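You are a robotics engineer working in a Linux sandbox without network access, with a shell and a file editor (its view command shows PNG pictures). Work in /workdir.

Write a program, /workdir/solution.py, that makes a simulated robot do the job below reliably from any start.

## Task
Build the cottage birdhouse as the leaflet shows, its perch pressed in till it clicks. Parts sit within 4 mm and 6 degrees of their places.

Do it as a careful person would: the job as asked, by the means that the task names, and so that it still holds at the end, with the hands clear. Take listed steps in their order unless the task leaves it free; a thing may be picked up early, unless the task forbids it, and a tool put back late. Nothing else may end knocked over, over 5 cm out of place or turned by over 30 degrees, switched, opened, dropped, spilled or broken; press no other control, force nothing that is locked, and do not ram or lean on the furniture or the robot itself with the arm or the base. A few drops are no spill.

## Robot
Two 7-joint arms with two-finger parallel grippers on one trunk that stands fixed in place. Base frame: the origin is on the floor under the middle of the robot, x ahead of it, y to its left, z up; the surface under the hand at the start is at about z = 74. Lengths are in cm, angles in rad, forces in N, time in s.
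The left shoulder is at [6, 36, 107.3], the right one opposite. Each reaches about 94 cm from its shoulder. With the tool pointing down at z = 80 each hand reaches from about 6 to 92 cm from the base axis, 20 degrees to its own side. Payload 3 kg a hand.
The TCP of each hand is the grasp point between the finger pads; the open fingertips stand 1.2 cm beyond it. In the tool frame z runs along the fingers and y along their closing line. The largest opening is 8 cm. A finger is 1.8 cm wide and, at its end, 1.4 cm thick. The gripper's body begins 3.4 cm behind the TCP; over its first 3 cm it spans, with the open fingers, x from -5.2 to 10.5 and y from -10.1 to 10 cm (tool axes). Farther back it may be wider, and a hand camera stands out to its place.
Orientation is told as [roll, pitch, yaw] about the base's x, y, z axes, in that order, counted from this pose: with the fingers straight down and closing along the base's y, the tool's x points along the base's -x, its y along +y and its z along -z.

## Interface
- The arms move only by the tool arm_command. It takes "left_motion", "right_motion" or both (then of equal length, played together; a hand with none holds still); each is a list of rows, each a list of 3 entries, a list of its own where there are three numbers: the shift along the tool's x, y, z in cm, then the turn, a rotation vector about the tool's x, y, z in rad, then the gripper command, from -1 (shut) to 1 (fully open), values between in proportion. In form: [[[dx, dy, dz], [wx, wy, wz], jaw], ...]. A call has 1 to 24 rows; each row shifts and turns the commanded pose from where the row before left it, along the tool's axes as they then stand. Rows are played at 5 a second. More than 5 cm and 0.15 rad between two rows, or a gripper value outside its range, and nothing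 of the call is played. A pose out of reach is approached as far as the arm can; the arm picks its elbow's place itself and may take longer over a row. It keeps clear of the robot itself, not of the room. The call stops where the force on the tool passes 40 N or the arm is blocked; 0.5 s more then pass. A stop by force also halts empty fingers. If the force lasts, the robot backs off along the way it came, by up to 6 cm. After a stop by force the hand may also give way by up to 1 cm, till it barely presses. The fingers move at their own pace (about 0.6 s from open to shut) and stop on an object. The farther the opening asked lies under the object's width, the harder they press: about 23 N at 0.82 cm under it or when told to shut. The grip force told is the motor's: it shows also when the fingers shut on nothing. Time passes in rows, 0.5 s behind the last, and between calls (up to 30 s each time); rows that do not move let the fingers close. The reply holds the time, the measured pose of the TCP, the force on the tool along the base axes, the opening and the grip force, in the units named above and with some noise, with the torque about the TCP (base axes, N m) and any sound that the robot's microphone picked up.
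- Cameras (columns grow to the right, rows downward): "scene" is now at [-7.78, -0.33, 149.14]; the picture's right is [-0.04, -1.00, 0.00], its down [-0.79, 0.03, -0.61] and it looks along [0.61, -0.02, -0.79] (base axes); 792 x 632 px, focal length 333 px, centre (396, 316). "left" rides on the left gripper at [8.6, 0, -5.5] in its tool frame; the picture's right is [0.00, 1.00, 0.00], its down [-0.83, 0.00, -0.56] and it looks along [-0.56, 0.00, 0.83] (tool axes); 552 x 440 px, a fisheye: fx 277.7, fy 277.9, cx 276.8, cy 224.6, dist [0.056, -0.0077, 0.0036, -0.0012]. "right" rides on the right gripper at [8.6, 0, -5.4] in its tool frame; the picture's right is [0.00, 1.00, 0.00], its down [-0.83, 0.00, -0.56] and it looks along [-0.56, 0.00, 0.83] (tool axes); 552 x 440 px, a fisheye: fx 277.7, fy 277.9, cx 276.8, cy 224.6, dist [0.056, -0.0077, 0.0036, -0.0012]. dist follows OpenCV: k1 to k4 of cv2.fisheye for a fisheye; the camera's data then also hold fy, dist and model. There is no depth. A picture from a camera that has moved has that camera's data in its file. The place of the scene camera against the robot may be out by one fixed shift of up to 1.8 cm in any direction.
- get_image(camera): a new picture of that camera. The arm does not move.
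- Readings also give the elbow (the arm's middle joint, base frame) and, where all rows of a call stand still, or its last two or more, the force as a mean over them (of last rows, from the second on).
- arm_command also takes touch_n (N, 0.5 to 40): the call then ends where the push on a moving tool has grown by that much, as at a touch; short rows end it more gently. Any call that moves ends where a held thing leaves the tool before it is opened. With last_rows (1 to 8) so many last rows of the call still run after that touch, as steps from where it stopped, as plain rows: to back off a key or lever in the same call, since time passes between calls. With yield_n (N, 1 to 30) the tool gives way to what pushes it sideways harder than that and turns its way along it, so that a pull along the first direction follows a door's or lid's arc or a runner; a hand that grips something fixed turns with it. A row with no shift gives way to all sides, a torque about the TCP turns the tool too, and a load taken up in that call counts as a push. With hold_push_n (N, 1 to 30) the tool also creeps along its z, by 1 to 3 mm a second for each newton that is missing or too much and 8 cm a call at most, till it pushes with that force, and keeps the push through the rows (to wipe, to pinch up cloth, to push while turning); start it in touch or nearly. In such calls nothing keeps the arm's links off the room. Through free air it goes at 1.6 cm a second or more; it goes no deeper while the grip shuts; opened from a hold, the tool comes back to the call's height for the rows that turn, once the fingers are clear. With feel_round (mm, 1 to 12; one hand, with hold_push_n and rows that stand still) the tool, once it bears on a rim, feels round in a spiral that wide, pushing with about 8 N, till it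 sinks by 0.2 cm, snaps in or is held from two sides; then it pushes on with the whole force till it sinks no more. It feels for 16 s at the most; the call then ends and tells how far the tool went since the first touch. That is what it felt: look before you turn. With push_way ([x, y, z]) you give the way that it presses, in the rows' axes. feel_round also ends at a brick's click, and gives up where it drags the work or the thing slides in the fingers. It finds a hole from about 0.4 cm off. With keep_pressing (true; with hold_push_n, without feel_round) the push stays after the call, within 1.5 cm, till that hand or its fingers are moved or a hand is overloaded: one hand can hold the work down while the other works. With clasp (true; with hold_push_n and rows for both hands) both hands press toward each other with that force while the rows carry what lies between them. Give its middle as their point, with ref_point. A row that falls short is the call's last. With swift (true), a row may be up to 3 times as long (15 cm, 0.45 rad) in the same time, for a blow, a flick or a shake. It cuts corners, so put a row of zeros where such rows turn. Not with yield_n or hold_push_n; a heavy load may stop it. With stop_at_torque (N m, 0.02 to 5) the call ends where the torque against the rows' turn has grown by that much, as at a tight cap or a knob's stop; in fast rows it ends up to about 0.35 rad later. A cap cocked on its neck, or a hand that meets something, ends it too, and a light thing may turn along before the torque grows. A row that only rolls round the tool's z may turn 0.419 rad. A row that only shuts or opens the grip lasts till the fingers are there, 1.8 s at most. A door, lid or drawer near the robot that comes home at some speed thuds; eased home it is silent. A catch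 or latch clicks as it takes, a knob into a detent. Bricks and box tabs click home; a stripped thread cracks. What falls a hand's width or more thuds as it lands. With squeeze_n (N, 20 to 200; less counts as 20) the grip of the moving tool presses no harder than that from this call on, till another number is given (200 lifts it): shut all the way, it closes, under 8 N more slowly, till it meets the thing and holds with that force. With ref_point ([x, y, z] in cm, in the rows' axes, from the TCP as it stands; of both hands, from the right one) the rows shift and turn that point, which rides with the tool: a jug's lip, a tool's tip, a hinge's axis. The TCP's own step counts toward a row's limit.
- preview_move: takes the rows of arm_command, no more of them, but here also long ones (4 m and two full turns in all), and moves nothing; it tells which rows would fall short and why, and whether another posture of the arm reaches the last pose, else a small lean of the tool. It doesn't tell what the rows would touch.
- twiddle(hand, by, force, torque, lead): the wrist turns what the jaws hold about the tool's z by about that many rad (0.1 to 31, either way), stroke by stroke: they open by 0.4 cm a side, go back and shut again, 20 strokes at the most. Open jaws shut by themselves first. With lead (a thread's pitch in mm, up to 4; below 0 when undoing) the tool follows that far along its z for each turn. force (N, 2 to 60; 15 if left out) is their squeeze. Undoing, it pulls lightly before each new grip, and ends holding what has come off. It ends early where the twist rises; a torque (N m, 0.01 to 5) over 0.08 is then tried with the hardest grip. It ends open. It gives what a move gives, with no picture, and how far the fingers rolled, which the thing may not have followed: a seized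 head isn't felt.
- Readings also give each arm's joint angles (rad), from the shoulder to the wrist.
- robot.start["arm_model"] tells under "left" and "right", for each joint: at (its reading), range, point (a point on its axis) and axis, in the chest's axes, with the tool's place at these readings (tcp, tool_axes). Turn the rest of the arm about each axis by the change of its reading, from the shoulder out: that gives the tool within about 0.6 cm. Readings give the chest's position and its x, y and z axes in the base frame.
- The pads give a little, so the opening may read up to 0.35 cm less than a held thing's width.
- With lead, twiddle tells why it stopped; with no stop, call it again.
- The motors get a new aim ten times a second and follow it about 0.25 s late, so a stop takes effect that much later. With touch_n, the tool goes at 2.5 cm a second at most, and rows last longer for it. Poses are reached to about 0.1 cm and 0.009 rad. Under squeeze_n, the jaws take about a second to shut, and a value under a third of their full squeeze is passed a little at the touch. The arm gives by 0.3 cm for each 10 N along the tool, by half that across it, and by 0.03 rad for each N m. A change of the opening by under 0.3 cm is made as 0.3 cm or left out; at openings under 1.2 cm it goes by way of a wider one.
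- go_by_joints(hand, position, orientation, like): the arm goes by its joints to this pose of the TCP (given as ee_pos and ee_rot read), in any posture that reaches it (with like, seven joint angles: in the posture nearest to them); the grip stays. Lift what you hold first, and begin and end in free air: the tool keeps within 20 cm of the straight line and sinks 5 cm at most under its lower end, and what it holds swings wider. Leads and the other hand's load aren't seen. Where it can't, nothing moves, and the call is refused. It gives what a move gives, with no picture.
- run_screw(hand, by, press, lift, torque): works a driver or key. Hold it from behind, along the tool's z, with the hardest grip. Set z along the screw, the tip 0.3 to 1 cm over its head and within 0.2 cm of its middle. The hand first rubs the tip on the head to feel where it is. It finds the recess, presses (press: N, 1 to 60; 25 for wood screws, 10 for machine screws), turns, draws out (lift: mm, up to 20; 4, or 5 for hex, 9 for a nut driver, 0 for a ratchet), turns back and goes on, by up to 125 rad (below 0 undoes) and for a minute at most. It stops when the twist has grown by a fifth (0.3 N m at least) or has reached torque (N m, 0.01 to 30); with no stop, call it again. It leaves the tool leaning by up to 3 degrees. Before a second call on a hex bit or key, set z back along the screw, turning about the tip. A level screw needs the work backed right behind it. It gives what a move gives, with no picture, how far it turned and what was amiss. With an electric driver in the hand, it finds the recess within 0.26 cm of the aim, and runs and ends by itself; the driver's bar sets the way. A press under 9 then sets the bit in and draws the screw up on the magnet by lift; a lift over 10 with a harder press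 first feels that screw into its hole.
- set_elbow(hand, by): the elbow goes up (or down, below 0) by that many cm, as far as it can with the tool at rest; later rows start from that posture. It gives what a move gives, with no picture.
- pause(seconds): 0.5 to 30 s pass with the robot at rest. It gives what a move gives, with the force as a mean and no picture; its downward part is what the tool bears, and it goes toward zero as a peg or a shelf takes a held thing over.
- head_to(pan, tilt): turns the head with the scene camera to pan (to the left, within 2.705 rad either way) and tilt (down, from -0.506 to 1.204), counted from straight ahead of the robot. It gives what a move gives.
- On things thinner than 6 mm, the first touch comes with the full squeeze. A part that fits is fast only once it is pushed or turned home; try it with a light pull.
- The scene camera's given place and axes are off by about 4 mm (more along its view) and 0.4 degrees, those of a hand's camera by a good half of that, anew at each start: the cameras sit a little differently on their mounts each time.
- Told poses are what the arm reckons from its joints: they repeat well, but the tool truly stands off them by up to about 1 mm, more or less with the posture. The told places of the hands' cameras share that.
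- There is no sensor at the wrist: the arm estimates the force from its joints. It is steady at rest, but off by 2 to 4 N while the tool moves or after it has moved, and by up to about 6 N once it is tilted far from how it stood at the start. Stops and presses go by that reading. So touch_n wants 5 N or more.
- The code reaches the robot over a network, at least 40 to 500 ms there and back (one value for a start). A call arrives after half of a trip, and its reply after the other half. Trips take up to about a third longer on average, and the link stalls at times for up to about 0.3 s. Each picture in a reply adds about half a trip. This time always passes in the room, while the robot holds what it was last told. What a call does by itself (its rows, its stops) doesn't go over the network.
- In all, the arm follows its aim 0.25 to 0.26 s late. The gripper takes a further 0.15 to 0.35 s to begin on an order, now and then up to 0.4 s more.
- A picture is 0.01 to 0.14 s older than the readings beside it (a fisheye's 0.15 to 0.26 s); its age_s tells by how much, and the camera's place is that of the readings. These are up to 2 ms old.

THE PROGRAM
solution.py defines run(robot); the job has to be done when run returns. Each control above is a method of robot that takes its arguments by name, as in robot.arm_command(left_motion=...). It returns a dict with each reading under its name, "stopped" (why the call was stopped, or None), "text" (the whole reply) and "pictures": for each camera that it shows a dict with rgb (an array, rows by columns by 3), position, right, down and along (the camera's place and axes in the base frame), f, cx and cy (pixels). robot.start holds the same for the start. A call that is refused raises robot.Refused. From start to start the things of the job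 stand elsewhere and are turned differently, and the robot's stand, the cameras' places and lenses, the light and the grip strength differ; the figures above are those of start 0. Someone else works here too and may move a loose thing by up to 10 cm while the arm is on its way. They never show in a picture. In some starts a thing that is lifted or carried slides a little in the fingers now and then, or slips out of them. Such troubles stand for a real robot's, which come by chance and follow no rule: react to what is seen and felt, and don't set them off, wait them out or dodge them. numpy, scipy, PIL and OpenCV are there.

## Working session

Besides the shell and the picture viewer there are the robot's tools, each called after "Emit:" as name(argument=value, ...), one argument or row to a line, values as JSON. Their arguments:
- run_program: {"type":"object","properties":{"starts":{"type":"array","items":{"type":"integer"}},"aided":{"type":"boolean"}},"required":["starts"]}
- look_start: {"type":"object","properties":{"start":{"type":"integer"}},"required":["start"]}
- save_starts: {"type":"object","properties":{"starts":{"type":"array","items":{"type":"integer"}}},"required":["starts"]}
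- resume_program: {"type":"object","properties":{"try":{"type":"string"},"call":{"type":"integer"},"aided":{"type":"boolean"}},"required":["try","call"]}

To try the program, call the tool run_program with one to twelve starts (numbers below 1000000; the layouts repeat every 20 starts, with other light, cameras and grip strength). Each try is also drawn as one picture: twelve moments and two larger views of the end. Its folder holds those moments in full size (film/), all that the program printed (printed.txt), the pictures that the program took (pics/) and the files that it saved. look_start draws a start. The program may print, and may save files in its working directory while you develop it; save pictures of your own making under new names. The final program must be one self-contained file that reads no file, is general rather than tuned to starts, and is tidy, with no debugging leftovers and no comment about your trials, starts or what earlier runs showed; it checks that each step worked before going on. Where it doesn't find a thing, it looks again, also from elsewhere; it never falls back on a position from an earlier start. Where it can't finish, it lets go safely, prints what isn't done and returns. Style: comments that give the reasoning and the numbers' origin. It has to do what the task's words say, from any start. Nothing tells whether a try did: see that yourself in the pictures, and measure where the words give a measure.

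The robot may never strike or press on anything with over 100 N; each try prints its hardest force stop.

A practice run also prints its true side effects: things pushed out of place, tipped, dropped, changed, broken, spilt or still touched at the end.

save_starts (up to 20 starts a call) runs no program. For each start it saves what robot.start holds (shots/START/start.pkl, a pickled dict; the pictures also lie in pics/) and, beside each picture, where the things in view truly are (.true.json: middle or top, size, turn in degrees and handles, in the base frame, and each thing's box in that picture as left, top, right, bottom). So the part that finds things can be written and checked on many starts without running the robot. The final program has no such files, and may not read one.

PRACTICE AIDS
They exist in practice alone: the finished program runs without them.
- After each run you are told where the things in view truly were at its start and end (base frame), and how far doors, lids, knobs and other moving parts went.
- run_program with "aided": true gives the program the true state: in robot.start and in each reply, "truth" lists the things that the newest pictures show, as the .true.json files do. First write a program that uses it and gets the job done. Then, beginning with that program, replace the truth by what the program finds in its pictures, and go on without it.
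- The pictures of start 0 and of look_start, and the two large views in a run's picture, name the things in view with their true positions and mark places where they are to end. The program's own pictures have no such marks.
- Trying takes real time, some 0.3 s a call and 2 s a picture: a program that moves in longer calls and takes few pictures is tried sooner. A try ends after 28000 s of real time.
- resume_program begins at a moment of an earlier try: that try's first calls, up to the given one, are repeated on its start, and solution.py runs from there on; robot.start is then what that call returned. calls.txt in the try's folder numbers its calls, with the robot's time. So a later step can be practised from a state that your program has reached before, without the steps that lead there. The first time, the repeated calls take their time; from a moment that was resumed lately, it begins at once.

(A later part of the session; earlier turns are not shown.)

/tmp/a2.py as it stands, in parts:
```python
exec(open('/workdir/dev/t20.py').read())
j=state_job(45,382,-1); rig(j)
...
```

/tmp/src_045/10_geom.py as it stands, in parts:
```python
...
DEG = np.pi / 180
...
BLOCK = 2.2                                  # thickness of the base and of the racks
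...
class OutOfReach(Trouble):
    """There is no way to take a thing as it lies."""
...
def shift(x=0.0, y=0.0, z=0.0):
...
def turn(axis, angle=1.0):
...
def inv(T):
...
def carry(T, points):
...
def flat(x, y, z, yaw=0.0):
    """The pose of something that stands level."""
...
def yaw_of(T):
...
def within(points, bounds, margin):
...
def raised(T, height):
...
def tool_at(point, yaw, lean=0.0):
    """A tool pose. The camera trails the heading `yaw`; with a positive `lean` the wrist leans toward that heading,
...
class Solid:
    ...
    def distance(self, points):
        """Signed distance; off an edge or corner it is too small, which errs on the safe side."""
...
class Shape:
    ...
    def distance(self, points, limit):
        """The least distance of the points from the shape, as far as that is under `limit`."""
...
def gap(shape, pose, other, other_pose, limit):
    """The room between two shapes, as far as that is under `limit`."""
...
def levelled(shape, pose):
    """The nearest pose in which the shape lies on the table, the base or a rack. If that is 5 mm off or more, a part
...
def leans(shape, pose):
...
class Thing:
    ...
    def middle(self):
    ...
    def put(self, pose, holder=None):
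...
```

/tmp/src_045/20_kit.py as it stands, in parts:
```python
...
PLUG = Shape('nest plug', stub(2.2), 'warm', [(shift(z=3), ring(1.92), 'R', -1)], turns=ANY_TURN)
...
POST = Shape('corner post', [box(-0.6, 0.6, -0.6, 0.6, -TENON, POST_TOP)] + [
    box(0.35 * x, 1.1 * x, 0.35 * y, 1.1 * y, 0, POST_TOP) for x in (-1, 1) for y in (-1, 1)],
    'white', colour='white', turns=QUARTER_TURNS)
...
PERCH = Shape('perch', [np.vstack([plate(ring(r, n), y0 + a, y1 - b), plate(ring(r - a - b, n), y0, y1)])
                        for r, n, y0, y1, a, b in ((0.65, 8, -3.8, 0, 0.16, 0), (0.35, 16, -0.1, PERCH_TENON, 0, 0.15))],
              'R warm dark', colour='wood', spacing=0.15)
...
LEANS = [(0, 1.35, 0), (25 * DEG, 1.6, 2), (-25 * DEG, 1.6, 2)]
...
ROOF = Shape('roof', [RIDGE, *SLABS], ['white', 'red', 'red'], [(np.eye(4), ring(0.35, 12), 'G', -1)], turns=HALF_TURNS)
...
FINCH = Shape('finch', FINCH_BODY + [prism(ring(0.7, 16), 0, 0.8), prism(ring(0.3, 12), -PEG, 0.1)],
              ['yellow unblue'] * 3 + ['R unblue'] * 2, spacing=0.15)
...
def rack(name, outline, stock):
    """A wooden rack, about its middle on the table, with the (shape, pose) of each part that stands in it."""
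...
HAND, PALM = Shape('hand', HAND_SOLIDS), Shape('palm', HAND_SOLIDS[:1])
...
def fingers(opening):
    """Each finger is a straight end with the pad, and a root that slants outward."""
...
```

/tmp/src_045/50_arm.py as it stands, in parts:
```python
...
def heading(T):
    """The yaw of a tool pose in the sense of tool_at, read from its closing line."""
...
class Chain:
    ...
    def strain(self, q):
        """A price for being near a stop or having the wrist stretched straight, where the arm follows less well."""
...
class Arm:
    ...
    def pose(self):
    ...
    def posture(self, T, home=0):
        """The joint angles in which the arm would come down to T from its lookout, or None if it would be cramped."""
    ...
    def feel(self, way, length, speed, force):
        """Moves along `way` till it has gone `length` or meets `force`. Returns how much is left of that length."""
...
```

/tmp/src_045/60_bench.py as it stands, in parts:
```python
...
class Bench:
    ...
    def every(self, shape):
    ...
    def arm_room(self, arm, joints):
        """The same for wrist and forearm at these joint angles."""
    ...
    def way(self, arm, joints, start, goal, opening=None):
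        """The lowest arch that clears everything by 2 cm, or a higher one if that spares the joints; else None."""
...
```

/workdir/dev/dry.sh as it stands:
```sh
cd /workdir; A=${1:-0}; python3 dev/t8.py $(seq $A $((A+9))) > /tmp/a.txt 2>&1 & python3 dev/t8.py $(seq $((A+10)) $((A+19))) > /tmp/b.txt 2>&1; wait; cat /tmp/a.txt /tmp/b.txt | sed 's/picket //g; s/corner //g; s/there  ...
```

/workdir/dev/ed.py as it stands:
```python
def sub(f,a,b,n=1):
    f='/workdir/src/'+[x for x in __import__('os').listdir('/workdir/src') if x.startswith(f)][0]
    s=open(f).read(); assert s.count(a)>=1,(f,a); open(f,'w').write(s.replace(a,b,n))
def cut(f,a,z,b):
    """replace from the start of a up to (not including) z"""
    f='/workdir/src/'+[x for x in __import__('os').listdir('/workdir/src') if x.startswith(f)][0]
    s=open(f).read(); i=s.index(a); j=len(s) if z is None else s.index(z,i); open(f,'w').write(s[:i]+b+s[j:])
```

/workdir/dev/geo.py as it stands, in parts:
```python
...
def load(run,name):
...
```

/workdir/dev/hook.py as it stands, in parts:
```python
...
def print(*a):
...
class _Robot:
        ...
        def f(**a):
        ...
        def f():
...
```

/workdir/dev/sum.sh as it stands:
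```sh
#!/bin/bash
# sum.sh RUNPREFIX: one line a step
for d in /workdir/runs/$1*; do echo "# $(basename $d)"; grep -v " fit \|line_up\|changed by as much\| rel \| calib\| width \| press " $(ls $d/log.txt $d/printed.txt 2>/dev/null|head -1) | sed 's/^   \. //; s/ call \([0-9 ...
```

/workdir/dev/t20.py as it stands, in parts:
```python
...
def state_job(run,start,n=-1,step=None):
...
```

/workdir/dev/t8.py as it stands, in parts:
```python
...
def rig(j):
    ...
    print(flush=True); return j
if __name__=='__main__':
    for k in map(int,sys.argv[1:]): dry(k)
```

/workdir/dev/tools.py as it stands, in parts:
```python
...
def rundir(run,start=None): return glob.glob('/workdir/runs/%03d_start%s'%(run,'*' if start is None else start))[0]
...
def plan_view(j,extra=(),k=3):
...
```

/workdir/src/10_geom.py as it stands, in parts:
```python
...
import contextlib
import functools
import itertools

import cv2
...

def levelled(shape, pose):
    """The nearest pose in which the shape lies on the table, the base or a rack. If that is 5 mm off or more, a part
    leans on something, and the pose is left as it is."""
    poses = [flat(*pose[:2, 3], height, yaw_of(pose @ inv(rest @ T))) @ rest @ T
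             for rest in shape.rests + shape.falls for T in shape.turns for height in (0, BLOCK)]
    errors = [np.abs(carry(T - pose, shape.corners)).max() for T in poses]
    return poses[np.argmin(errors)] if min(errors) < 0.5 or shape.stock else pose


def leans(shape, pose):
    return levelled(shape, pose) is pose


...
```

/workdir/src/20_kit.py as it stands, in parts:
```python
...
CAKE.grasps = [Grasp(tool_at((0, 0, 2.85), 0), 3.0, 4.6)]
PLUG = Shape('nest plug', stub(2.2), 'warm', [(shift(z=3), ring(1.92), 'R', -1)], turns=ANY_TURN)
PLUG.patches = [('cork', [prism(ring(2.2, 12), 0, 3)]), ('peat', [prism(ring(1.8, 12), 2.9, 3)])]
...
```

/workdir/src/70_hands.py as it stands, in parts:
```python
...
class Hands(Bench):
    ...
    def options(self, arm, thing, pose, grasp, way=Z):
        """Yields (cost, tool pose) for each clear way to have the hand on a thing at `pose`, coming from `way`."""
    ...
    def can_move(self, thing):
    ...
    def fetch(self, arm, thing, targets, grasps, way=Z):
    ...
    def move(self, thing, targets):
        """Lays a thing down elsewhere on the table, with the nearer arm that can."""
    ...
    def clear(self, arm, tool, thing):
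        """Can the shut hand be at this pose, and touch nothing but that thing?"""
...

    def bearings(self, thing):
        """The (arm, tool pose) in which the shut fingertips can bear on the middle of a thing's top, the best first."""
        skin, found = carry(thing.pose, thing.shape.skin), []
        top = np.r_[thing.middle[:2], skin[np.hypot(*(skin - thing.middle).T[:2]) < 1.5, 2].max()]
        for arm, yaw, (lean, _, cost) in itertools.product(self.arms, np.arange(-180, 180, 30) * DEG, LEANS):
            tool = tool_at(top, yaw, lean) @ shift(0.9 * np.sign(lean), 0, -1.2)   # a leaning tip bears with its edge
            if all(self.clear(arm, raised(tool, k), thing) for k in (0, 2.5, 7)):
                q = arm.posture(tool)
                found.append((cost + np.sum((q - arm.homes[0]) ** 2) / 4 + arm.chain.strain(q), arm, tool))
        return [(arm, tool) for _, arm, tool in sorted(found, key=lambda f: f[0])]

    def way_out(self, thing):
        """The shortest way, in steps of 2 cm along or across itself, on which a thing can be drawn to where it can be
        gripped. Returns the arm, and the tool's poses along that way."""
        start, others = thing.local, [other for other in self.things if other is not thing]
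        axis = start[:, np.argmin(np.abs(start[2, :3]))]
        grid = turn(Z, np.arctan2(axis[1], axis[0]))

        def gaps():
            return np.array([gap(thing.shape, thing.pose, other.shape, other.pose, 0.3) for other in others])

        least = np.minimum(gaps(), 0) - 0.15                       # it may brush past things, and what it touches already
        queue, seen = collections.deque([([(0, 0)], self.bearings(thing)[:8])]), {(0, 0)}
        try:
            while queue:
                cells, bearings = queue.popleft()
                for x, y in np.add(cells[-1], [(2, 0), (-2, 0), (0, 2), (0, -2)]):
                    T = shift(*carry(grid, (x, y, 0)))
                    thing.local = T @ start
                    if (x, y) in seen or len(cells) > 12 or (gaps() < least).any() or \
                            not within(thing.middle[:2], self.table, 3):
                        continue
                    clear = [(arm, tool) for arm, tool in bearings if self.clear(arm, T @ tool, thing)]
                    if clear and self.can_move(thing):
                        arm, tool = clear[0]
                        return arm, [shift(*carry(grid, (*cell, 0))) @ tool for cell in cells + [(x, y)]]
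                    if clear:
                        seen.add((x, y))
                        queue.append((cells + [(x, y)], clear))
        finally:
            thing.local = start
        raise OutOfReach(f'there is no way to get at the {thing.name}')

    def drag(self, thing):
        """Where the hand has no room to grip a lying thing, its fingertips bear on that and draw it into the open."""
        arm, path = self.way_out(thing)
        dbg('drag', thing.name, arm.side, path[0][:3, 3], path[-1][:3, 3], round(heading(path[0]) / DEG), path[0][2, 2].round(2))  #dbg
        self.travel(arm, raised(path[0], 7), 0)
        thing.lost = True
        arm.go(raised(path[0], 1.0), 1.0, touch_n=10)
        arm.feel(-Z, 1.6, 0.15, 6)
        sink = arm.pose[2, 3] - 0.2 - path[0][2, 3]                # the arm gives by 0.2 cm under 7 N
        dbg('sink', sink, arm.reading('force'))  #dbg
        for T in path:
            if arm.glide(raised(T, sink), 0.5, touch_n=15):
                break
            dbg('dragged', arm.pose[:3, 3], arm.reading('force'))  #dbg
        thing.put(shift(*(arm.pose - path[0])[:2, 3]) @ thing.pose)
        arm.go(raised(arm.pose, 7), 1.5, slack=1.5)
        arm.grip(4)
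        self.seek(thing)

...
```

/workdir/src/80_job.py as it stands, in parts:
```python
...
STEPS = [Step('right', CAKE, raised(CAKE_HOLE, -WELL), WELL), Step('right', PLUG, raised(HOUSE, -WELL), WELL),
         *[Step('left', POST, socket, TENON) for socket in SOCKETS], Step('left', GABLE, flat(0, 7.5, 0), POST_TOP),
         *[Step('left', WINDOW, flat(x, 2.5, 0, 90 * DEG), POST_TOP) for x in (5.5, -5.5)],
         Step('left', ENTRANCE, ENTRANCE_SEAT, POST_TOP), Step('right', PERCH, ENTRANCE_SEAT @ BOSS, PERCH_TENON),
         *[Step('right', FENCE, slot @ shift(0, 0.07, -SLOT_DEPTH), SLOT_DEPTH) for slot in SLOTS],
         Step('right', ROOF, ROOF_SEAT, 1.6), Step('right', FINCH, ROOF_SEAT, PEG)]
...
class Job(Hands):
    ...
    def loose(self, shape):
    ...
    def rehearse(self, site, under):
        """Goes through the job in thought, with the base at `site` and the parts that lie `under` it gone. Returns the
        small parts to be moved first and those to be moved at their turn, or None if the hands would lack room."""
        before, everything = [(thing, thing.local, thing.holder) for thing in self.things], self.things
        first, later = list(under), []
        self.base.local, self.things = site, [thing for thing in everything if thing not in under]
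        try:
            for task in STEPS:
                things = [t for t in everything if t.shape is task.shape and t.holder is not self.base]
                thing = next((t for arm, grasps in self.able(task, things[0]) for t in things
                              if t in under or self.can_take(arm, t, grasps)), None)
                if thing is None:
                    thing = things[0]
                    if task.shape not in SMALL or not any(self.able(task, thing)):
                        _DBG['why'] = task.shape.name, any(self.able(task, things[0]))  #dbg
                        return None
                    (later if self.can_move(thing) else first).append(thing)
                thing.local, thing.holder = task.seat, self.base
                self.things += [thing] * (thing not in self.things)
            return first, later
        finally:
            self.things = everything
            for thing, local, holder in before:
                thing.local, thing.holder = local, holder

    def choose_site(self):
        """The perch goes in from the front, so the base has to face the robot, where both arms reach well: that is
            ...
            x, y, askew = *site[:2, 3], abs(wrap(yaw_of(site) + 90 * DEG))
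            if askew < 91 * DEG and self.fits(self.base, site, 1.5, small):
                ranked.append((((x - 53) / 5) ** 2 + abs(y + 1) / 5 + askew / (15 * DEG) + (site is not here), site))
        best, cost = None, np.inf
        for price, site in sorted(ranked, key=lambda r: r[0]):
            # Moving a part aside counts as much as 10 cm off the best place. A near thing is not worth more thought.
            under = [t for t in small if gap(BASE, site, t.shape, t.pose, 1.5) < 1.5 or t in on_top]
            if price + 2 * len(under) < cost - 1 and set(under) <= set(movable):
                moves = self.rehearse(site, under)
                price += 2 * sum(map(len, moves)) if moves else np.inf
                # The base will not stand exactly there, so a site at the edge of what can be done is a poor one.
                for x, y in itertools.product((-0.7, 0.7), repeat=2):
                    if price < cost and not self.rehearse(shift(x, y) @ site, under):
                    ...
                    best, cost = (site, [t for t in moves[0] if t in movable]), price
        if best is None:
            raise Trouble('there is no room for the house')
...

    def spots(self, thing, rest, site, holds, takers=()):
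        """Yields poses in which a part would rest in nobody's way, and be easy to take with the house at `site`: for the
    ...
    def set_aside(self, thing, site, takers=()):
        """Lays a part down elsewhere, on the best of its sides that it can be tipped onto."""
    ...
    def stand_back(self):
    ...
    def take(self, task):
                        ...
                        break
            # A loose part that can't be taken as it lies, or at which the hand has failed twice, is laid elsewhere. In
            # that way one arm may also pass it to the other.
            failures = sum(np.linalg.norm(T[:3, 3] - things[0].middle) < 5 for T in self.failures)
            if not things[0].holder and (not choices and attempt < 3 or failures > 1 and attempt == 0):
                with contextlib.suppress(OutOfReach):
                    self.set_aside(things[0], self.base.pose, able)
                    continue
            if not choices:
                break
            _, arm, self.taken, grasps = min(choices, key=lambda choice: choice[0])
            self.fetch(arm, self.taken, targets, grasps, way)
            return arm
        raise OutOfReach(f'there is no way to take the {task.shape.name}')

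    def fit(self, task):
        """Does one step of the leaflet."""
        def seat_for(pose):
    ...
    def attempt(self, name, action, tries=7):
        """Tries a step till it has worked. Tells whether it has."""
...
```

View /workdir/view/a.png

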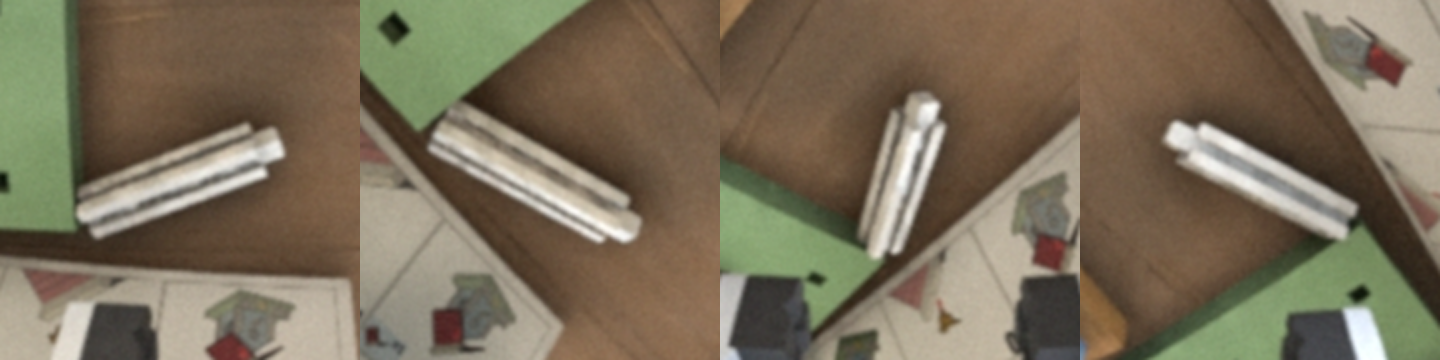

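```bash
cd /workdir; cat > /tmp/e3.py <<'EOF'
exec(open('/workdir/dev/ed.py').read())
sub('10',"import functools\n","import functools\nimport heapq\n")
cut('10',"def levelled(shape, pose):","def leans(",'''def levelled(shape, pose, slack=0.5):
    """The nearest pose in which the shape lies on the table, the base or a rack. If that is `slack` off or more, a part
    leans on something, and the pose is left as it is."""
    poses = [flat(*pose[:2, 3], height, yaw_of(pose @ inv(rest @ T))) @ rest @ T
             for rest in shape.rests + shape.falls for T in shape.turns for height in (0, BLOCK)]
    errors = [np.abs(carry(T - pose, shape.corners)).max() for T in poses]
    return poses[np.argmin(errors)] if min(errors) < slack or shape.stock else pose


''')
cut('70',"    def way_out(self","    def drag(self",'''    def way_out(self, thing):
        """The best way, in steps of 2 cm along or across itself, on which a thing can be drawn to where it can be
        gripped. Returns the arm, and the tool's poses along that way. A thing that leans will lie flat once it moves."""
        start, level = thing.local, levelled(thing.shape, thing.pose, np.inf)
        axis = level[:, np.argmin(np.abs(level[2, :3]))]
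        grid = turn(Z, np.arctan2(axis[1], axis[0]))

        def moved(cell, T):
            return shift(*carry(grid, (*cell, 0))) @ T

        def gaps(pose):
            return np.array([gap(thing.shape, pose, t.shape, t.pose, 1) for t in self.things if t is not thing])

        least = np.minimum(gaps(level), 0) - 0.15                  # it may brush past things, but that is dearer
        queue, seen = [(0, [(0, 0)], self.bearings(thing)[:8])], set()
        try:
            while queue:
                cost, cells, bearings = heapq.heappop(queue)
                if cells[-1] in seen or len(cells) > 13:
                    continue
                seen.add(cells[-1])
                thing.local = moved(cells[-1], level)
                bearings = [(arm, tool) for arm, tool in bearings if self.clear(arm, moved(cells[-1], tool), thing)]
                if bearings and len(cells) > 1 and self.can_move(thing):
                    arm, tool = bearings[0]
                    return arm, [moved(cell, tool) for cell in cells]
                for cell in map(tuple, np.add(cells[-1], [(2, 0), (-2, 0), (0, 2), (0, -2)])) if bearings else ():
                    room = gaps(moved(cell, level))
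                    if (room > least).all() and within(moved(cell, level)[:2, 3], self.table, 8):
                        heapq.heappush(queue, (cost + 1 + 3 * np.sum(room < 1), cells + [cell], bearings))
        finally:
            thing.local = start
        raise OutOfReach(f'there is no way to get at the {thing.name}')

''')
sub('70',"arm.feel(-Z, 1.6, 0.15, 6)\n","arm.feel(-Z, 2.2, 0.15, 6)\n")
EOF
python3 /tmp/e3.py; python3 /tmp/a2.py; cat > /tmp/a4.py <<'EOF'
exec(open('/workdir/dev/t20.py').read())
j=state_job(46,382,-1); rig(j)
p=[t for t in j.every(POST) if t.holder is None][0]; p.put(pickle.load(open('/tmp/T382.pkl','rb')))
t=time.time(); a,path=j.way_out(p); print(a.side,[T[:2,3].round(1) for T in path],round(heading(path[0])/DEG),time.time()-t)
EOF
python3 /tmp/a4.py
```

```text
[64.9  6.5 75.1] [0.052 0.999 0.   ]
False 0.015073299407958984
[('right', -180, np.float64(-0.91), np.float64(76.2)), ('right', 0, np.float64(-0.91), np.float64(76.2))] 0.3008131980895996
right [array([65.2,  6.5]), array([65.3,  8.5]), array([65.4, 10.5]), array([65.5, 12.5]), array([65.6, 14.5]), array([63.6, 14.6]), array([61.6, 14.7]), array([59.6, 14.8]), array([57.6, 14.9])] -180 0.48061680793762207
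[('right', 90, np.float64(-1.0), np.float64(75.93)), ('right', 120, np.float64(-0.91), np.float64(75.93)), ('right', 90, np.float64(-0.91), np.float64(75.93)), ('left', 120, np.float64(-0.91), np.float64(75.93))] 0.3057067394256592
right [array([ 56.2, -12. ]), array([ 54.4, -11.1])] 120 0.23132801055908203
left [array([60.5, 13.1]), array([59.8, 14.9])] -60 0.9602141380310059
```

```bash
cd /workdir; cat > /tmp/e4.py <<'EOF'
exec(open('/workdir/dev/ed.py').read())
cut('70',"                for cell in map(tuple, np.add(","        finally:\n            thing.local = start","""                for cell in map(tuple, np.add(cells[-1], [(2, 0), (-2, 0), (0, 2), (0, -2)])) if bearings else ():
                    thing.local = moved(cell, level)
                    room = gaps()
                    if (room > least).all() and within(thing.middle[:2], self.table, 3):
                        heapq.heappush(queue, (cost + 1 + 3 * np.sum(room < 1), cells + [cell], bearings))
""")
cut('70',"        def gaps(pose):","        queue, seen","""        def gaps():
            return np.array([gap(thing.shape, thing.pose, t.shape, t.pose, 1) for t in self.things if t is not thing])

        least = np.minimum(gaps(), 0) - 0.15                       # it may brush past things, but that is dearer
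""")
EOF
python3 /tmp/e4.py; python3 /tmp/a4.py; cat > dev/t21.py <<'EOF'
# random drops: can the job go on?
exec(open('/workdir/dev/t20.py').read())
def drop(seed):
    rng=np.random.default_rng(seed); start=int(rng.choice([371,372,373,374,375,376,377,378,379,380,381]))
    step,k=[('post 1',2),('post 2',3),('post 3',4),('post 4',5),('fence 1',11),('fence 2',12),('finch',14),('nest plug',1),('perch',10)][rng.integers(9)]
    j=state_job(45,start,step=step); rig(j); task=STEPS[k]; th=j.loose(task.shape)[0]; sh=th.shape
    a,b=th.middle,carry(j.base.pose@task.seat,sh.middle)
    while True:
        rest=(sh.rests if sh in (FINCH,PERCH) else sh.rests+sh.falls if sh is PLUG else sh.falls[:1])
        rest=rest[rng.integers(len(rest))]; p=a+(b-a)*rng.uniform(.1,1)+rng.normal(0,4,3)
        ok=False
        for h in (0,BLOCK):
            T=flat(p[0],p[1],h,rng.uniform(-3.2,3.2))@shift(*-carry(rest,sh.middle)[:2])@rest
            if h and not all(j.base.shape.solids[0].distance(carry(inv(j.base.pose),carry(T,sh.middle)[None]*[1,1,0]+[0,0,75.1]))<-1): continue
            if within(carry(T,sh.middle)[:2],j.table,3) and all(gap(sh,T,o.shape,o.pose,1)>-0.02 for o in j.things if o is not th): ok=True; break
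        if ok: break
    th.put(T); th.origin=None
    def drag(t):
        arm,path=j.way_out(t); print('drag%d'%(len(path)-1),end=' '); t.put(shift(*(path[-1]-path[0])[:3,3])@levelled(t.shape,t.pose,9))
        if h: t.put(T@np.eye(4) if False else t.pose)
    j.drag=drag
    t0=time.time()
    with contextlib.redirect_stdout(io.StringIO()) as out: ok=j.attempt(step,lambda:j.fit(task),3)
    print(seed,start,step,'h',h,carry(inv(j.base.pose)@T,sh.middle)[:2].round(),'OK' if ok else 'FAIL',out.getvalue().replace('\n',';')[:110],'%.0fs'%(time.time()-t0),flush=True)
    return j,th
if __name__=='__main__':
    for s in map(int,sys.argv[1:]): drop(s)
EOF
timeout 550 python3 dev/t21.py $(seq 0 59) > /tmp/a.txt 2>&1 & timeout 550 python3 dev/t21.py $(seq 60 119) > /tmp/b.txt 2>&1; wait; cat /tmp/a.txt /tmp/b.txt | wc -l;  cat /tmp/a.txt /tmp/b.txt | grep "FAIL\|drag\|Error\|:"
```

```text
left [array([60.5, 13.1]), array([59.8, 14.9])] -60 1.051374912261963
120
4 378 perch h 0 [17.  8.] OK drag1  3s
5 378 nest plug h 2.2 [ 5. -8.] OK drag1  4s
10 379 perch h 2.2 [ 6. -9.] OK drag1  4s
11 372 post 2 h 0 [-15.   4.] OK drag3 detour  7s
15 381 finch h 0 [  2. -17.] OK drag1  4s
20 380 post 3 h 2.2 [-8.  1.] FAIL post 3: there is no way to take the corner post;post 3: there is no way to take the corner post;post 3: there  1s
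21 374 nest plug h 0 [14.  6.] OK drag1  22s
22 379 post 4 h 2.2 [-7. -2.] OK drag1  4s
30 372 post 3 h 0 [-17.   3.] OK drag6 detour  13s
35 372 post 4 h 0 [-14.   2.] OK drag1  5s
41 378 perch h 0 [15.  0.] FAIL perch: there is no way to take the perch;perch: there is no way to take the perch;perch: there is no way to ta 2s
52 381 fence 2 h 0 [36.  1.] FAIL fence 2: there is no way to take the picket fence;fence 2: there is no way to take the picket fence;fence 2: t 0s
54 374 post 3 h 0 [-18.  -3.] OK drag1  3s
57 371 finch h 0 [14. -0.] OK drag3  2s
60 372 post 3 h 0 [-17.   5.] OK drag2  5s
64 376 perch h 2.2 [ 5. -9.] OK drag1  5s
65 372 post 1 h 0 [-38.   8.] FAIL post 1: there is no way to take the corner post;post 1: there is no way to take the corner post;post 1: there  0s
67 379 post 4 h 0 [-29.   9.] OK drag4  4s
70 378 post 4 h 0 [-14.   5.] OK drag5  5s
75 378 post 2 h 0 [-7. 15.] OK drag3  4s
78 379 post 4 h 0 [-23.  17.] OK drag1  3s
81 371 post 4 h 0 [-30.  -2.] OK drag4  2s
82 378 perch h 0 [27.  8.] FAIL perch: there is no way to take the perch;perch: there is no way to take the perch;perch: there is no way to ta 1s
84 378 finch h 0 [ 30. -22.] OK drag1  2s
88 376 post 2 h 0 [-23.  16.] OK drag1  2s
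93 381 perch h 2.2 [ 4. -7.] OK drag2  3s
96 380 finch h 0 [15.  1.] OK drag2  3s
102 375 post 2 h 0 [-16.  10.] OK drag1  9s
103 377 post 3 h 2.2 [-4. -5.] OK post 3: there is no clear way for the right hand;detour jump  12s
110 377 perch h 0 [23. -3.] OK drag1  12s
111 376 post 2 h 0 [-35.   5.] OK drag5  5s
118 375 perch h 0 [21.  9.] FAIL perch: there is no way to take the perch;perch: there is no way to take the perch;perch: there is no way to ta 1s
```

```bash
cd /workdir; cat > /tmp/a5.py <<'EOF'
exec(open('/workdir/dev/t21.py').read().split("if __name__")[0])
ims=[]
for s in (20,41,52,65,82,118):
    j,th=drop(s); print('  ',th.middle.round(1),j.can_move(th),len(j.bearings(th)))
    im=plan_view(j,[(th.shape,th.pose,(0,0,255))],k=5); c=np.int32([80-th.middle[1],115-th.middle[0]])*5
    ims.append(cv2.getRectSubPix(im,(300,300),tuple(map(float,c))))
cv2.imwrite('/workdir/view/a.png',np.vstack([np.hstack(ims[:3]),np.hstack(ims[3:])]))
EOF
python3 /tmp/a5.py | cut -c1-70
```

```text
20 380 post 3 h 2.2 [-8.  1.] FAIL post 3: there is no way to take the
   [54.3 11.  77.3] False 1
41 378 perch h 0 [15.  0.] FAIL perch: there is no way to take the per
   [ 53.4 -15.9  74.6] False 1
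52 381 fence 2 h 0 [36.  1.] FAIL fence 2: there is no way to take the
   [ 56.  -39.2  74.3] False 0
65 372 post 1 h 0 [-38.   8.] FAIL post 1: there is no way to take the
   [60.6 40.6 75.1] False 0
82 378 perch h 0 [27.  8.] FAIL perch: there is no way to take the per
   [ 60.8 -27.8  74.6] False 0
118 375 perch h 0 [21.  9.] FAIL perch: there is no way to take the pe
   [ 62.3 -21.8  74.6] False 0
```

View /workdir/view/a.png

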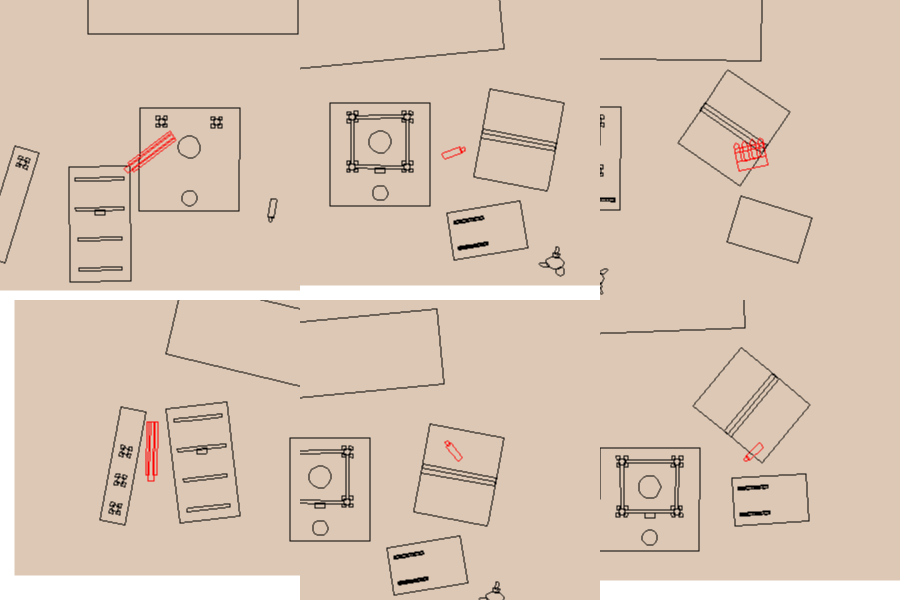

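```bash
cd /workdir; cat > /tmp/e5.py <<'EOF'
exec(open('/workdir/dev/ed.py').read())
cut('70',"    def bearings(self","    def way_out(self",'''    def bearings(self, thing):
        """The (arm, tool pose) in which the shut fingertips can bear on a thing's top, the best first. That is over its
        middle; a long thing may also be drawn by an end."""
        skin, found = carry(thing.pose, thing.shape.skin), []
        for end in (0, 4, -4) if thing.shape is POST else (0,):
            x, y, _ = carry(thing.pose, thing.shape.middle + end * Z)
            top = x, y, skin[np.hypot(skin[:, 0] - x, skin[:, 1] - y) < 1.5, 2].max()
            for arm, yaw, (lean, _, cost) in itertools.product(self.arms, np.arange(-180, 180, 15) * DEG, LEANS):
                tool = tool_at(top, yaw, lean) @ shift(0.9 * np.sign(lean), 0, -1.2)   # a leaning tip bears with its edge
                if all(self.clear(arm, raised(tool, k), thing) for k in (0, 2.5, 7)):
                    q = arm.posture(tool)
                    found.append((cost + abs(end) + np.sum((q - arm.homes[0]) ** 2) / 4 + arm.chain.strain(q), arm, tool))
        return [(arm, tool) for _, arm, tool in sorted(found, key=lambda f: f[0])]

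''')
sub('70',"self.bearings(thing)[:8])","self.bearings(thing)[:24])")
cut('80',"            # A loose part that can't be taken as it lies","            if not choices:\n                break",'''            # A loose part that can't be taken as it lies, or at which the hand has failed twice, is laid elsewhere. In
            # that way one arm may also pass it to the other. If that can't be done, it may be the roof that is in the way.
            stuck = not choices and attempt < 4
            failures = sum(np.linalg.norm(T[:3, 3] - things[0].middle) < 5 for T in self.failures)
            if not things[0].holder and (stuck or failures > 1 and attempt == 0):
                with contextlib.suppress(OutOfReach):
                    self.set_aside(things[0], self.base.pose, able)
                    continue
            for roof in self.loose(ROOF) if stuck else ():
                if any(gap(ROOF, roof.pose, t.shape, t.pose, 8) < 8 for t in (things[0], self.base) if t is not roof):
                    self.set_aside(roof, self.base.pose)
                    break
            else:
                if not choices:
                    break
''')
EOF
echo; grep -n "def take" -A36 src/80_job.py | head -60
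```

```text
192:    def take(self, task):
193-        """Picks up a part for a step, and returns the arm that holds it."""
194-        targets, way = self.targets(task)
195-        self.taken = None
196-        for attempt in range(4):
197-            self.stand_back()
198-            # A part that has got out of its rack may be in the way, so it goes first.
199-            things = [thing for thing in self.loose(task.shape) if not thing.holder] or self.loose(task.shape)
200-            able, choices = dict(self.able(task, things[0])), []
201-            for arm, grasps in able.items():
202-                for thing in things:
203-                    plan = self.plan(arm, thing, targets, grasps, way)
204-                    if plan:
205-                        choices.append((plan.cost + 4 * (arm.side != task.side), arm, thing, grasps))
206-                        break
207-            # A loose part that can't be taken as it lies, or at which the hand has failed twice, is laid elsewhere. In
208-            # that way one arm may also pass it to the other.
209-            failures = sum(np.linalg.norm(T[:3, 3] - things[0].middle) < 5 for T in self.failures)
210-            if not things[0].holder and (not choices and attempt < 3 or failures > 1 and attempt == 0):
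211-                with contextlib.suppress(OutOfReach):
212-                    self.set_aside(things[0], self.base.pose, able)
213-                    continue
214-            if not choices:
215-                break
216-            _, arm, self.taken, grasps = min(choices, key=lambda choice: choice[0])
217-            self.fetch(arm, self.taken, targets, grasps, way)
218-            return arm
219-        raise OutOfReach(f'there is no way to take the {task.shape.name}')
220-
221-    def fit(self, task):
222-        """Does one step of the leaflet."""
223-        def seat_for(pose):
224-            return min((task.seat @ T for T in ANY_TURN), key=lambda T: apart(self.base.pose @ T, pose)[1])
225-
226-        for thing in self.loose(task.shape):                       # a part may have dropped right into its seat
227-            if not thing.holder and apart(thing.pose, self.base.pose @ task.seat)[0] < 0.35 and thing.pose[2, 2] > 0.995:
228-                thing.seat = seat_for(thing.pose)
```

```bash
cd /workdir; python3 - <<'EOF'
s=open('/tmp/e5.py').read()
s=s[:s.index("cut('80'")]
s+='''
cut('80',"    def take(self, task):","    def fit(self, task):",\'\'\'    def unblock(self, task, thing):
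        """If another loose part leaves the hand no room at a step's part or at its seat, that is laid elsewhere."""
        def frees(other, pose):
            before, other.local = other.local, pose
            result = any(self.able(task, thing)) and self.can_move(thing)
            other.local = before
            return result

        for other in self.things:
            if other.shape.grasps and not other.holder and other not in (thing, self.base):
                if frees(other, raised(other.pose, 100)) and not frees(other, other.pose):
                    return self.set_aside(other, self.base.pose, good=functools.partial(frees, other))
        raise OutOfReach(f'there is no way to take the {thing.name}')

    def take(self, task):
        """Picks up a part for a step, and returns the arm that holds it."""
        targets, way = self.targets(task)
        self.taken = None
        for attempt in range(5):
            self.stand_back()
            # A part that has got out of its rack may be in the way, so it goes first.
            things = [thing for thing in self.loose(task.shape) if not thing.holder] or self.loose(task.shape)
            able, choices = dict(self.able(task, things[0])), []
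            for arm, grasps in able.items():
                for thing in things:
                    plan = self.plan(arm, thing, targets, grasps, way)
                    if plan:
                        choices.append((plan.cost + 4 * (arm.side != task.side), arm, thing, grasps))
                        break
            # A loose part that can't be taken as it lies, or at which the hand has failed twice, is laid elsewhere. In
            # that way one arm may also pass it to the other.
            failures = sum(np.linalg.norm(T[:3, 3] - things[0].middle) < 5 for T in self.failures)
            if able and not things[0].holder and (not choices or failures > 1 and attempt == 0):
                with contextlib.suppress(OutOfReach):
                    self.set_aside(things[0], self.base.pose, able)
                    continue
            if choices:
                _, arm, self.taken, grasps = min(choices, key=lambda choice: choice[0])
                self.fetch(arm, self.taken, targets, grasps, way)
                return arm
            self.unblock(task, things[0])
        raise OutOfReach(f'the {task.shape.name} does not get to where it can be taken')

\'\'\')
sub('80',"def set_aside(self, thing, site, takers=()):\\n        \\"\\"\\"Lays a part down elsewhere, on the best of its sides that it can be tipped onto.","def set_aside(self, thing, site, takers=(), good=lambda pose: True):\\n        \\"\\"\\"Lays a part down elsewhere, in a pose that is `good`, on the best of its sides that it can be tipped onto.")
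sub('80',"""                return self.move(thing, list(itertools.islice(self.spots(thing, rest, site, holds, takers), 8)))""","""                spots = filter(good, self.spots(thing, rest, site, holds, takers))
                return self.move(thing, list(itertools.islice(spots, 8)))""")
'''
exec(s)
EOF
python3 dev/t21.py 20 41 52 > /tmp/a.txt 2>&1 & python3 dev/t21.py 65 82 118 > /tmp/b.txt 2>&1; wait; cat /tmp/a.txt /tmp/b.txt
```

```text
20 380 post 3 h 2.2 [-8.  1.] OK drag1  5s
41 378 perch h 0 [15.  0.] OK  4s
52 381 fence 2 h 0 [36.  1.] OK  3s
65 372 post 1 h 0 [-38.   8.] FAIL post 1: there is no way to take the corner post;post 1: there is no way to take the corner post;post 1: there  3s
82 378 perch h 0 [27.  8.] OK detour  3s
118 375 perch h 0 [21.  9.] OK  2s
```

```bash
cd /workdir; cat > /tmp/e6.py <<'EOF'
exec(open('/workdir/dev/ed.py').read())
cut('80',"                moves = self.rehearse(site, under)\n","        if best is None:",'''                first, later = set(), set()
                # The base will not stand exactly there, so a site at the edge of what can be done is a poor one.
                for x, y in [(0, 0), *itertools.product((-0.7, 0.7), repeat=2)]:
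                    if price + 2 * len(first | later) < cost:
                        moves = self.rehearse(shift(x, y) @ site, under)
                        if moves:
                            first, later = first.union(moves[0]), later.union(moves[1])
                        else:
                            price += 4 if x else np.inf
                price += 2 * len(first | later)
                if price < cost:
                    best, cost = (site, [thing for thing in movable if thing in first]), price
''')
EOF
python3 /tmp/e6.py; cat > /tmp/a6.py <<'EOF'
exec(open('/workdir/dev/t20.py').read())
for s in (372,374,381):
    j=state_job(45,s,step='base'); rig(j); j.choose_site(); print()
EOF
python3 /tmp/a6.py; bash dev/sum.sh 045_start374 | tr '|' '\n' | grep -i "finch"; bash dev/sum.sh 045_start381 | tr '|' '\n' | grep -i "perch\|force";  bash dev/sum.sh 045_start371 | tr '|' '\n' | grep -i "force\|slipped\|seek"; bash dev/sum.sh 045_start377 | tr '|' '\n' | grep -i "base @"; bash dev/dry.sh
```

```text
site [53.  3.] -90 [] 13s 
site [53. -5.] -90 ['perch'] 11s 
site [55. -3.] -90 [] 12s 
 finch @572;plan finch right 1.1 0 [ 70.755 -22.855 75.35 ] 67 0;locate 80 finch 0.39 0.85 [1.95 1.72 1.76 1.78 2.08 1.7 1.59 1.75] False;seek finch [81, 82, 83, 84] 0.85 0.94 (array([ 71.2, -24.1, 74.9]), array([0., 1., 0.]), True);finch: there is no way to take the finch;
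 finch @600;plan finch right 1.4 0 [ 70.875 -23.092 75.373] 101 0;locate 85 finch 0.75 0.95 [2.66 1.8 1.78 2.09 2.64 1.77 1.77 2.09] True;locate 86 finch 0.78 0.93 [2.65 1.82 1.74 2.12 2.65 1.82 1.82 2.11] True;plan finch right 2.8 0 [ 64.218 -29.779 75.599] 0 151;locate 87 finch 0.79 0.96 [2.72 1.82 1.86 2.11 2.72 1.82 1.86 2.11] True;left -0.03;locate 90 finch 0.81 0.94 [0.1] True;
 turn of the finch @646;plan finch right 3.1 0 [55.512 -4.938 97.293] 60 90;locate 91 finch 0.69 0.88 [0.62] True;locate 92 finch 0.72 0.89 [0.34] True;The birdhouse is built.;
 perch @421;plan perch right 4.5 0 [ 34.095 -19.579 75.601] 4 180;locate 61 perch 0.97 0.97 [2.43 2.16 2.89 2.89 2.53 2.44 2.41 2.16 2.89 2.9 2.53 2.4 ] True;perch: there is no way to take the perch;
 perch @432;plan perch left 5.4 0 [ 32.566 -19.704 75.598] -177 180;locate 62 perch 0.99 0.94 [2.87 2.45 2.48 2.5 2.87 2.87 2.87 1.99 2.45 2.51 2.26 2.87] True;perch [ 0.01 0.213 -0.07 ] [-2.7 1.3 1.2];call 471 None 
 ['heard: snap'];locate 67 perch 0.94 0.03 [0.95] True;
 roof @543;plan roof right 1.0 0 [ 61.351 -35.807 83.4 ] 56 -1;locate 76 roof 0.73 0.98 [2.68 2.68] True;call 557 stopped in row 1 (right hand): the force on the tool passed its limit at 40 N (the readings are from after the stop) 
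 base @47;site [53. -5.] -90 [];plan base right 1.6 0 [54.399 -8.581 76.088] 90 90;locate 11 base 1.0 0.93 [2.86 2.86] True;call 57 stopped in row 3 (right hand): the force on the tool passed its limit at 40 N (the readings are from after the stop) 
 [];base: the base has slipped out of the fingers;seek base [12, 13, 14, 15] 1.0 0.97 (array([55.2, -6.8, 74.9]), array([-0., 0., 1.]), True);
 [];post 3: the post has slipped out of the fingers;seek post [40, 41, 42, 43] 0.96 0.92 (array([52.5, 30. , 80.8]), array([0., 0., 1.]), False);
 ['heard: thud'];roof: the roof has slipped out of the fingers;seek roof [87, 88, 89, 90] 0.92 0.96 (array([ 75.3, -40.5, 78.9]), array([0., 0., 1.]), True);
 base @45;site [ 53. -13.] -90 ['perch'];plan perch right 3.4 0 [ 47.642 -22.043 75.601] 16 -135;locate 11 perch 0.87 0.95 [2.77 2.37 2.46 2.4 2.51 2.78 2.77 2.43 2.39 2.39 2.78 2.78] True;locate 12 perch 0.97 0.0 [0.98 0.59 0.64 0.74 0.97 0.97 0.3 0.29 0.36 0.43 0.29 0.39] True;plan base right 3.4 0 [ 64.599 -21.144 76.291] -7 90;locate 13 base 1.0 0.92 [2.84 2.18] True;base: the jaws missed the base;seek base [14, 15, 16, 17] 1.0 0.95 (array([ 65.7, -13.7, 75.1]), array([ 0., -0., 1.]), True);
 base @97;site [ 53. -13.] -90 [];plan base right 3.4 0 [ 66.062 -10.682 76.301] -7 90;locate 18 base 1.0 0.92 [2.84 1.98] True;locate 19 base 1.0 0.91 [2.83 1.98] True;
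0: [53.  1.] -90 ['finch'] 7s [window 1: right] [fence 1: left] 
1: [55. -3.] -90 [] 12s [perch: left] 
2: [53. -3.] -90 [] 5s [window 1: right] [perch: left] 
3: [55. -7.] -90 ['finch'] 8s [finch: left] 
4: [53. -1.] -90 ['perch'] 4s 
5: [53. -1.] -90 [] 8s 
6: [53. -1.] -90 ['perch'] 5s 
7: [55. -1.] -90 ['finch', 'perch'] 5s [finch: left] 
8: [53. -1.] -90 ['finch'] 7s [perch: left] 
9: [57. -3.] -90 [] 8s 
10: [53. -1.] -90 [] 5s 
11: [53. -5.] -90 [] 5s 
12: [53.  3.] -90 ['finch'] 13s 
13: [53. -3.] -90 ['finch', 'perch'] 6s 
14: [53. -5.] -90 ['perch'] 11s 
15: [53. -1.] -90 ['finch', 'perch'] 5s jump [finch: left] 
16: [53. -1.] -90 [] 11s detour 
17: [ 53. -13.] -90 ['perch'] 12s 
18: [53. -1.] -90 ['perch'] 22s (finch slack -0.06) 
19: [53.  1.] -90 [] 9s [perch: left] 
```

```bash
cd /workdir; cat > /tmp/a7.py <<'EOF'
exec(open('/workdir/dev/t20.py').read())
j=state_job(45,372,step='base'); rig(j); f=j.every(FINCH)[0]; print(f.pose.round(2))
for x,y in ((0,0),(.4,0),(.7,.7),(-.7,-.7),(.7,-.7),(-.7,.7)): print(x,y,j.rehearse(flat(53+x,3+y,76.2,-90*DEG),[]))
j=state_job(45,372,step='finch'); rig(j); f=j.every(FINCH)[0]; print(f.pose.round(2)); print(j.base.pose.round(2))
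for run,s,n in ((45,371,57),(45,381,557)):
    C=pickle.load(open(rundir(run,s)+'/calls.pkl','rb'))
    for c in C:
        if n-4<=c[0]<=n+2:
            a=c[2]; m=a.get('right_motion'); r=c[3]
            print(c[0],c[1],{k:v for k,v in a.items() if 'motion' not in k},m and (len(m),np.sum([x[0] for x in m],0),m[-1][2]),r['right_ee_pos'],r['right_force'],r['right_grip_width'],(r['stopped'] or '')[:60])
EOF
python3 /tmp/a7.py
```

```text
[[ -0.49   0.    -0.87  57.36]
 [ -0.87  -0.     0.49 -13.37]
 [  0.     1.     0.    74.9 ]
 [  0.     0.     0.     1.  ]]
0 0 ([], [<__main__.Thing object at 0x7f6448f9f330>])
0.4 0 ([], [<__main__.Thing object at 0x7f6448f9f330>])
0.7 0.7 ([], [<__main__.Thing object at 0x7f6448f9f330>])
-0.7 -0.7 ([], [<__main__.Thing object at 0x7f6448f9f330>])
0.7 -0.7 ([], [<__main__.Thing object at 0x7f6448f9f330>])
-0.7 0.7 ([], [<__main__.Thing object at 0x7f6448f9f330>])
[[ -0.49   0.    -0.87  57.36]
 [ -0.87  -0.     0.49 -13.37]
 [  0.     1.     0.    74.9 ]
 [  0.     0.     0.     1.  ]]
[[ 0.01  1.    0.   53.38]
 [-1.    0.01  0.    2.97]
 [ 0.   -0.    1.   76.19]
 [ 0.    0.    0.    1.  ]]
54 arm_command {'touch_n': 10} (5, array([ 0.06, -0.03,  1.99]), 0.9750000000000001) [54.47, -8.59, 81.05] [-1.2, 0.6, -1.2] 8.0 
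55 arm_command {} (2, array([0., 0., 0.]), 0.9750000000000001) [54.47, -8.6, 81.06] [-1.0, -0.5, -0.1] 8.0 
56 arm_command {'touch_n': 8} (12, array([0., 0., 5.]), 0.9750000000000001) [54.44, -8.57, 76.11] [-0.2, 0.0, 0.5] 8.0 
57 arm_command {} (4, array([0., 0., 0.]), -1.0) [54.35, -8.62, 76.12] [-0.2, 0.9, 0.2] 6.55 stopped in row 3 (right hand): the force on the tool passed 
58 arm_command {} (5, array([ 0.  ,  0.01, -1.  ]), -1.0) [54.31, -8.66, 77.13] [-0.8, 1.1, -5.4] 6.55 
59 arm_command {} (2, array([ 0.  ,  0.  , -0.63]), -1.0) [54.39, -8.62, 77.8] [-0.6, -1.4, -5.2] 6.55 
554 arm_command {'touch_n': 10} (6, array([0.09, 0.07, 2.  ]), -0.15000000000000002) [61.25, -35.83, 88.42] [1.2, 0.4, 0.6] 3.35 
555 arm_command {} (2, array([0., 0., 0.]), -0.15000000000000002) [61.24, -35.84, 88.44] [0.4, -0.2, 0.3] 3.35 
556 arm_command {'touch_n': 8} (12, array([0., 0., 5.]), -0.15000000000000002) [61.27, -35.82, 83.44] [-0.5, 0.4, 1.9] 3.35 
557 arm_command {} (4, array([0., 0., 0.]), -1.0) [61.28, -35.82, 83.48] [-0.8, 0.1, 2.1] 1.79 stopped in row 1 (right hand): the force on the tool passed 
558 arm_command {} (8, array([-0.01, -0.01, -2.5 ]), -1.0) [61.27, -35.88, 85.96] [-0.1, 0.1, -0.7] 1.79 
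559 arm_command {} (8, array([ -0.07,  -0.05, -18.  ]), -1.0) [61.34, -35.9, 103.94] [-1.3, -0.3, 0.4] 1.79 
```

```bash
cd /workdir; cat > /tmp/a8.py <<'EOF'
exec(open('/workdir/dev/t20.py').read())
j=state_job(45,372,step='base'); rig(j); f=j.every(FINCH)[0]
cm=j.can_move; keep=[]
def can_move(t):
    for a in j.arms:
        for i,g in enumerate(FINCH.handles):
            for c,T in j.options(a,t,t.pose,g):
                keep.append((a.side,g,T)); print(a.side,i,round(c,1),round(heading(T)/DEG),[(o.name,round(min(gap(b,T,o.shape,o.pose,2) for b in (HAND,fingers(g.opening))),2)) for o in j.things if o is not t and min(gap(b,T,o.shape,o.pose,2) for b in (HAND,fingers(g.opening)))<2])
    return cm(t)
j.can_move=can_move
j.rehearse(flat(53.4,3,76.2,-90*DEG),[])
j=state_job(45,372,step='finch'); rig(j); t=j.every(FINCH)[0]
for s,g,T in keep: print([(o.name,round(min(gap(b,T,o.shape,o.pose,2) for b in (HAND,fingers(g.opening))),2)) for o in j.things if o is not t and min(gap(b,T,o.shape,o.pose,2) for b in (HAND,fingers(g.opening)))<2], getattr(j,s).posture(T) is not None and j.arm_room(getattr(j,s),getattr(j,s).posture(T)))
EOF
python3 /tmp/a8.py
```

```text
left 27 3.5 61 [('rack of the fences', np.float64(0.31))]
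right 27 2.9 61 [('rack of the fences', np.float64(0.31))]
[('rack of the fences', np.float64(0.14))] False
[('rack of the fences', np.float64(0.14))] False
```

```bash
cd /workdir; cat > /tmp/e7.py <<'EOF'
exec(open('/workdir/dev/ed.py').read())
sub('80',"""Returns the
        small parts to be moved first and those to be moved at their turn, or None if the hands would lack room.""","""Returns the
        small parts that would have to be moved, or None if the hands would lack room.""")
sub('80',"        first, later = list(under), []\n","        moves = set(under)\n")
sub('80',"                    (later if self.can_move(thing) else first).append(thing)\n","                    moves.add(thing)\n")
sub('80',"            return first, later\n","            return moves\n")
cut('80',"                first, later = set(), set()\n","        if best is None:",'''                moves = set()
                # The base will not stand exactly there, so a site at the edge of what can be done is a poor one.
                for x, y in [(0, 0), *itertools.product((-0.7, 0.7), repeat=2)]:
                    if price + 2 * len(moves) < cost:
                        more = self.rehearse(shift(x, y) @ site, under)
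                        price += 0 if more is not None else 4 if x else np.inf
                        moves |= more or set()
                if price + 2 * len(moves) < cost:
                    best, cost = (site, [thing for thing in movable if thing in moves]), price + 2 * len(moves)
''')
EOF
python3 /tmp/e7.py; python3 /tmp/a6.py; bash dev/dry.sh;  bash dev/dry.sh 20
```

```text
site [53.  3.] -90 ['finch'] 13s 
site [53. -5.] -90 ['finch', 'perch'] 11s 
site [55. -3.] -90 ['finch'] 13s 
0: [53.  1.] -90 ['finch'] 7s [window 1: right] [fence 1: left] 
1: [55. -3.] -90 ['finch'] 13s [perch: left] [finch: left] 
2: [53. -3.] -90 [] 5s [window 1: right] [perch: left] 
3: [55. -7.] -90 ['finch'] 7s [finch: left] 
4: [53. -1.] -90 ['perch'] 4s 
5: [53. -1.] -90 ['perch'] 9s 
6: [53. -1.] -90 ['perch'] 6s 
7: [55. -1.] -90 ['finch', 'perch'] 6s [finch: left] 
8: [53. -1.] -90 ['finch'] 8s [perch: left] 
9: [57. -3.] -90 [] 8s 
10: [53. -1.] -90 [] 5s 
11: [53. -5.] -90 [] 5s 
12: [53.  3.] -90 ['finch'] 13s 
13: [53. -3.] -90 ['finch', 'perch'] 6s 
14: [53. -5.] -90 ['finch', 'perch'] 11s 
15: [53. -1.] -90 ['finch', 'perch'] 5s jump [finch: left] 
16: [53. -1.] -90 ['perch'] 12s detour 
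17: [ 53. -13.] -90 ['finch', 'perch'] 15s 
18: [53. -1.] -90 ['finch', 'perch'] 20s 
19: [53.  1.] -90 [] 9s [perch: left] 
Still running in the background as job /tmp/bash_jobs.1000/ef2ea54d7804 (pid 19429).
```

```bash
sleep 120; cat /tmp/a.txt /tmp/b.txt | sed 's/picket //g; s/corner //g; s/there is //g; s/ wall//g; s/site //' | cut -c1-220
```

```text
20: [53. -3.] -90 ['finch'] 6s [perch: left] 
21: [53. -1.] -90 ['finch', 'perch'] 5s [finch: left] 
22: [55. -1.] -90 [] 6s 
23: [53. -1.] -90 [] 6s (fence 1 slack -0.03) 
24: [55. -1.] -90 [] 6s 
25: [53. -1.] -90 ['finch'] 9s 
26: [53. -5.] -90 [] 5s 
27: [55. -1.] -90 ['perch'] 11s [finch: left] 
28: [57. -3.] -90 ['finch'] 8s 
29: [53. -1.] -90 [] 6s [fence 1: left] 
30: [53. -1.] -90 [' cake', 'perch'] 28s [window 1: right] 
31: [53. -1.] -90 ['finch'] 7s 
32: [53. -5.] -90 ['perch'] 11s 
33: [53. -3.] -90 [] 6s [perch: left] 
34: [53. -7.] -90 [] 6s [perch: left] detour finch: no clear way for the left hand;detour finch: no clear way for the left hand;
35: base: no room for the house;base: no room for the house;base: no room for the house;base: no rFAIL base ('post', True)
36: [55. -1.] -90 ['perch'] 6s 
37: [53. -1.] -90 ['finch'] 12s [perch: left] detour fence 2: kinematics;(fence 2 slack 0.02) 
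38: [61.  1.] -90 [] 9s 
39: [53. -1.] -90 ['finch', 'perch'] 11s [finch: left] 
```

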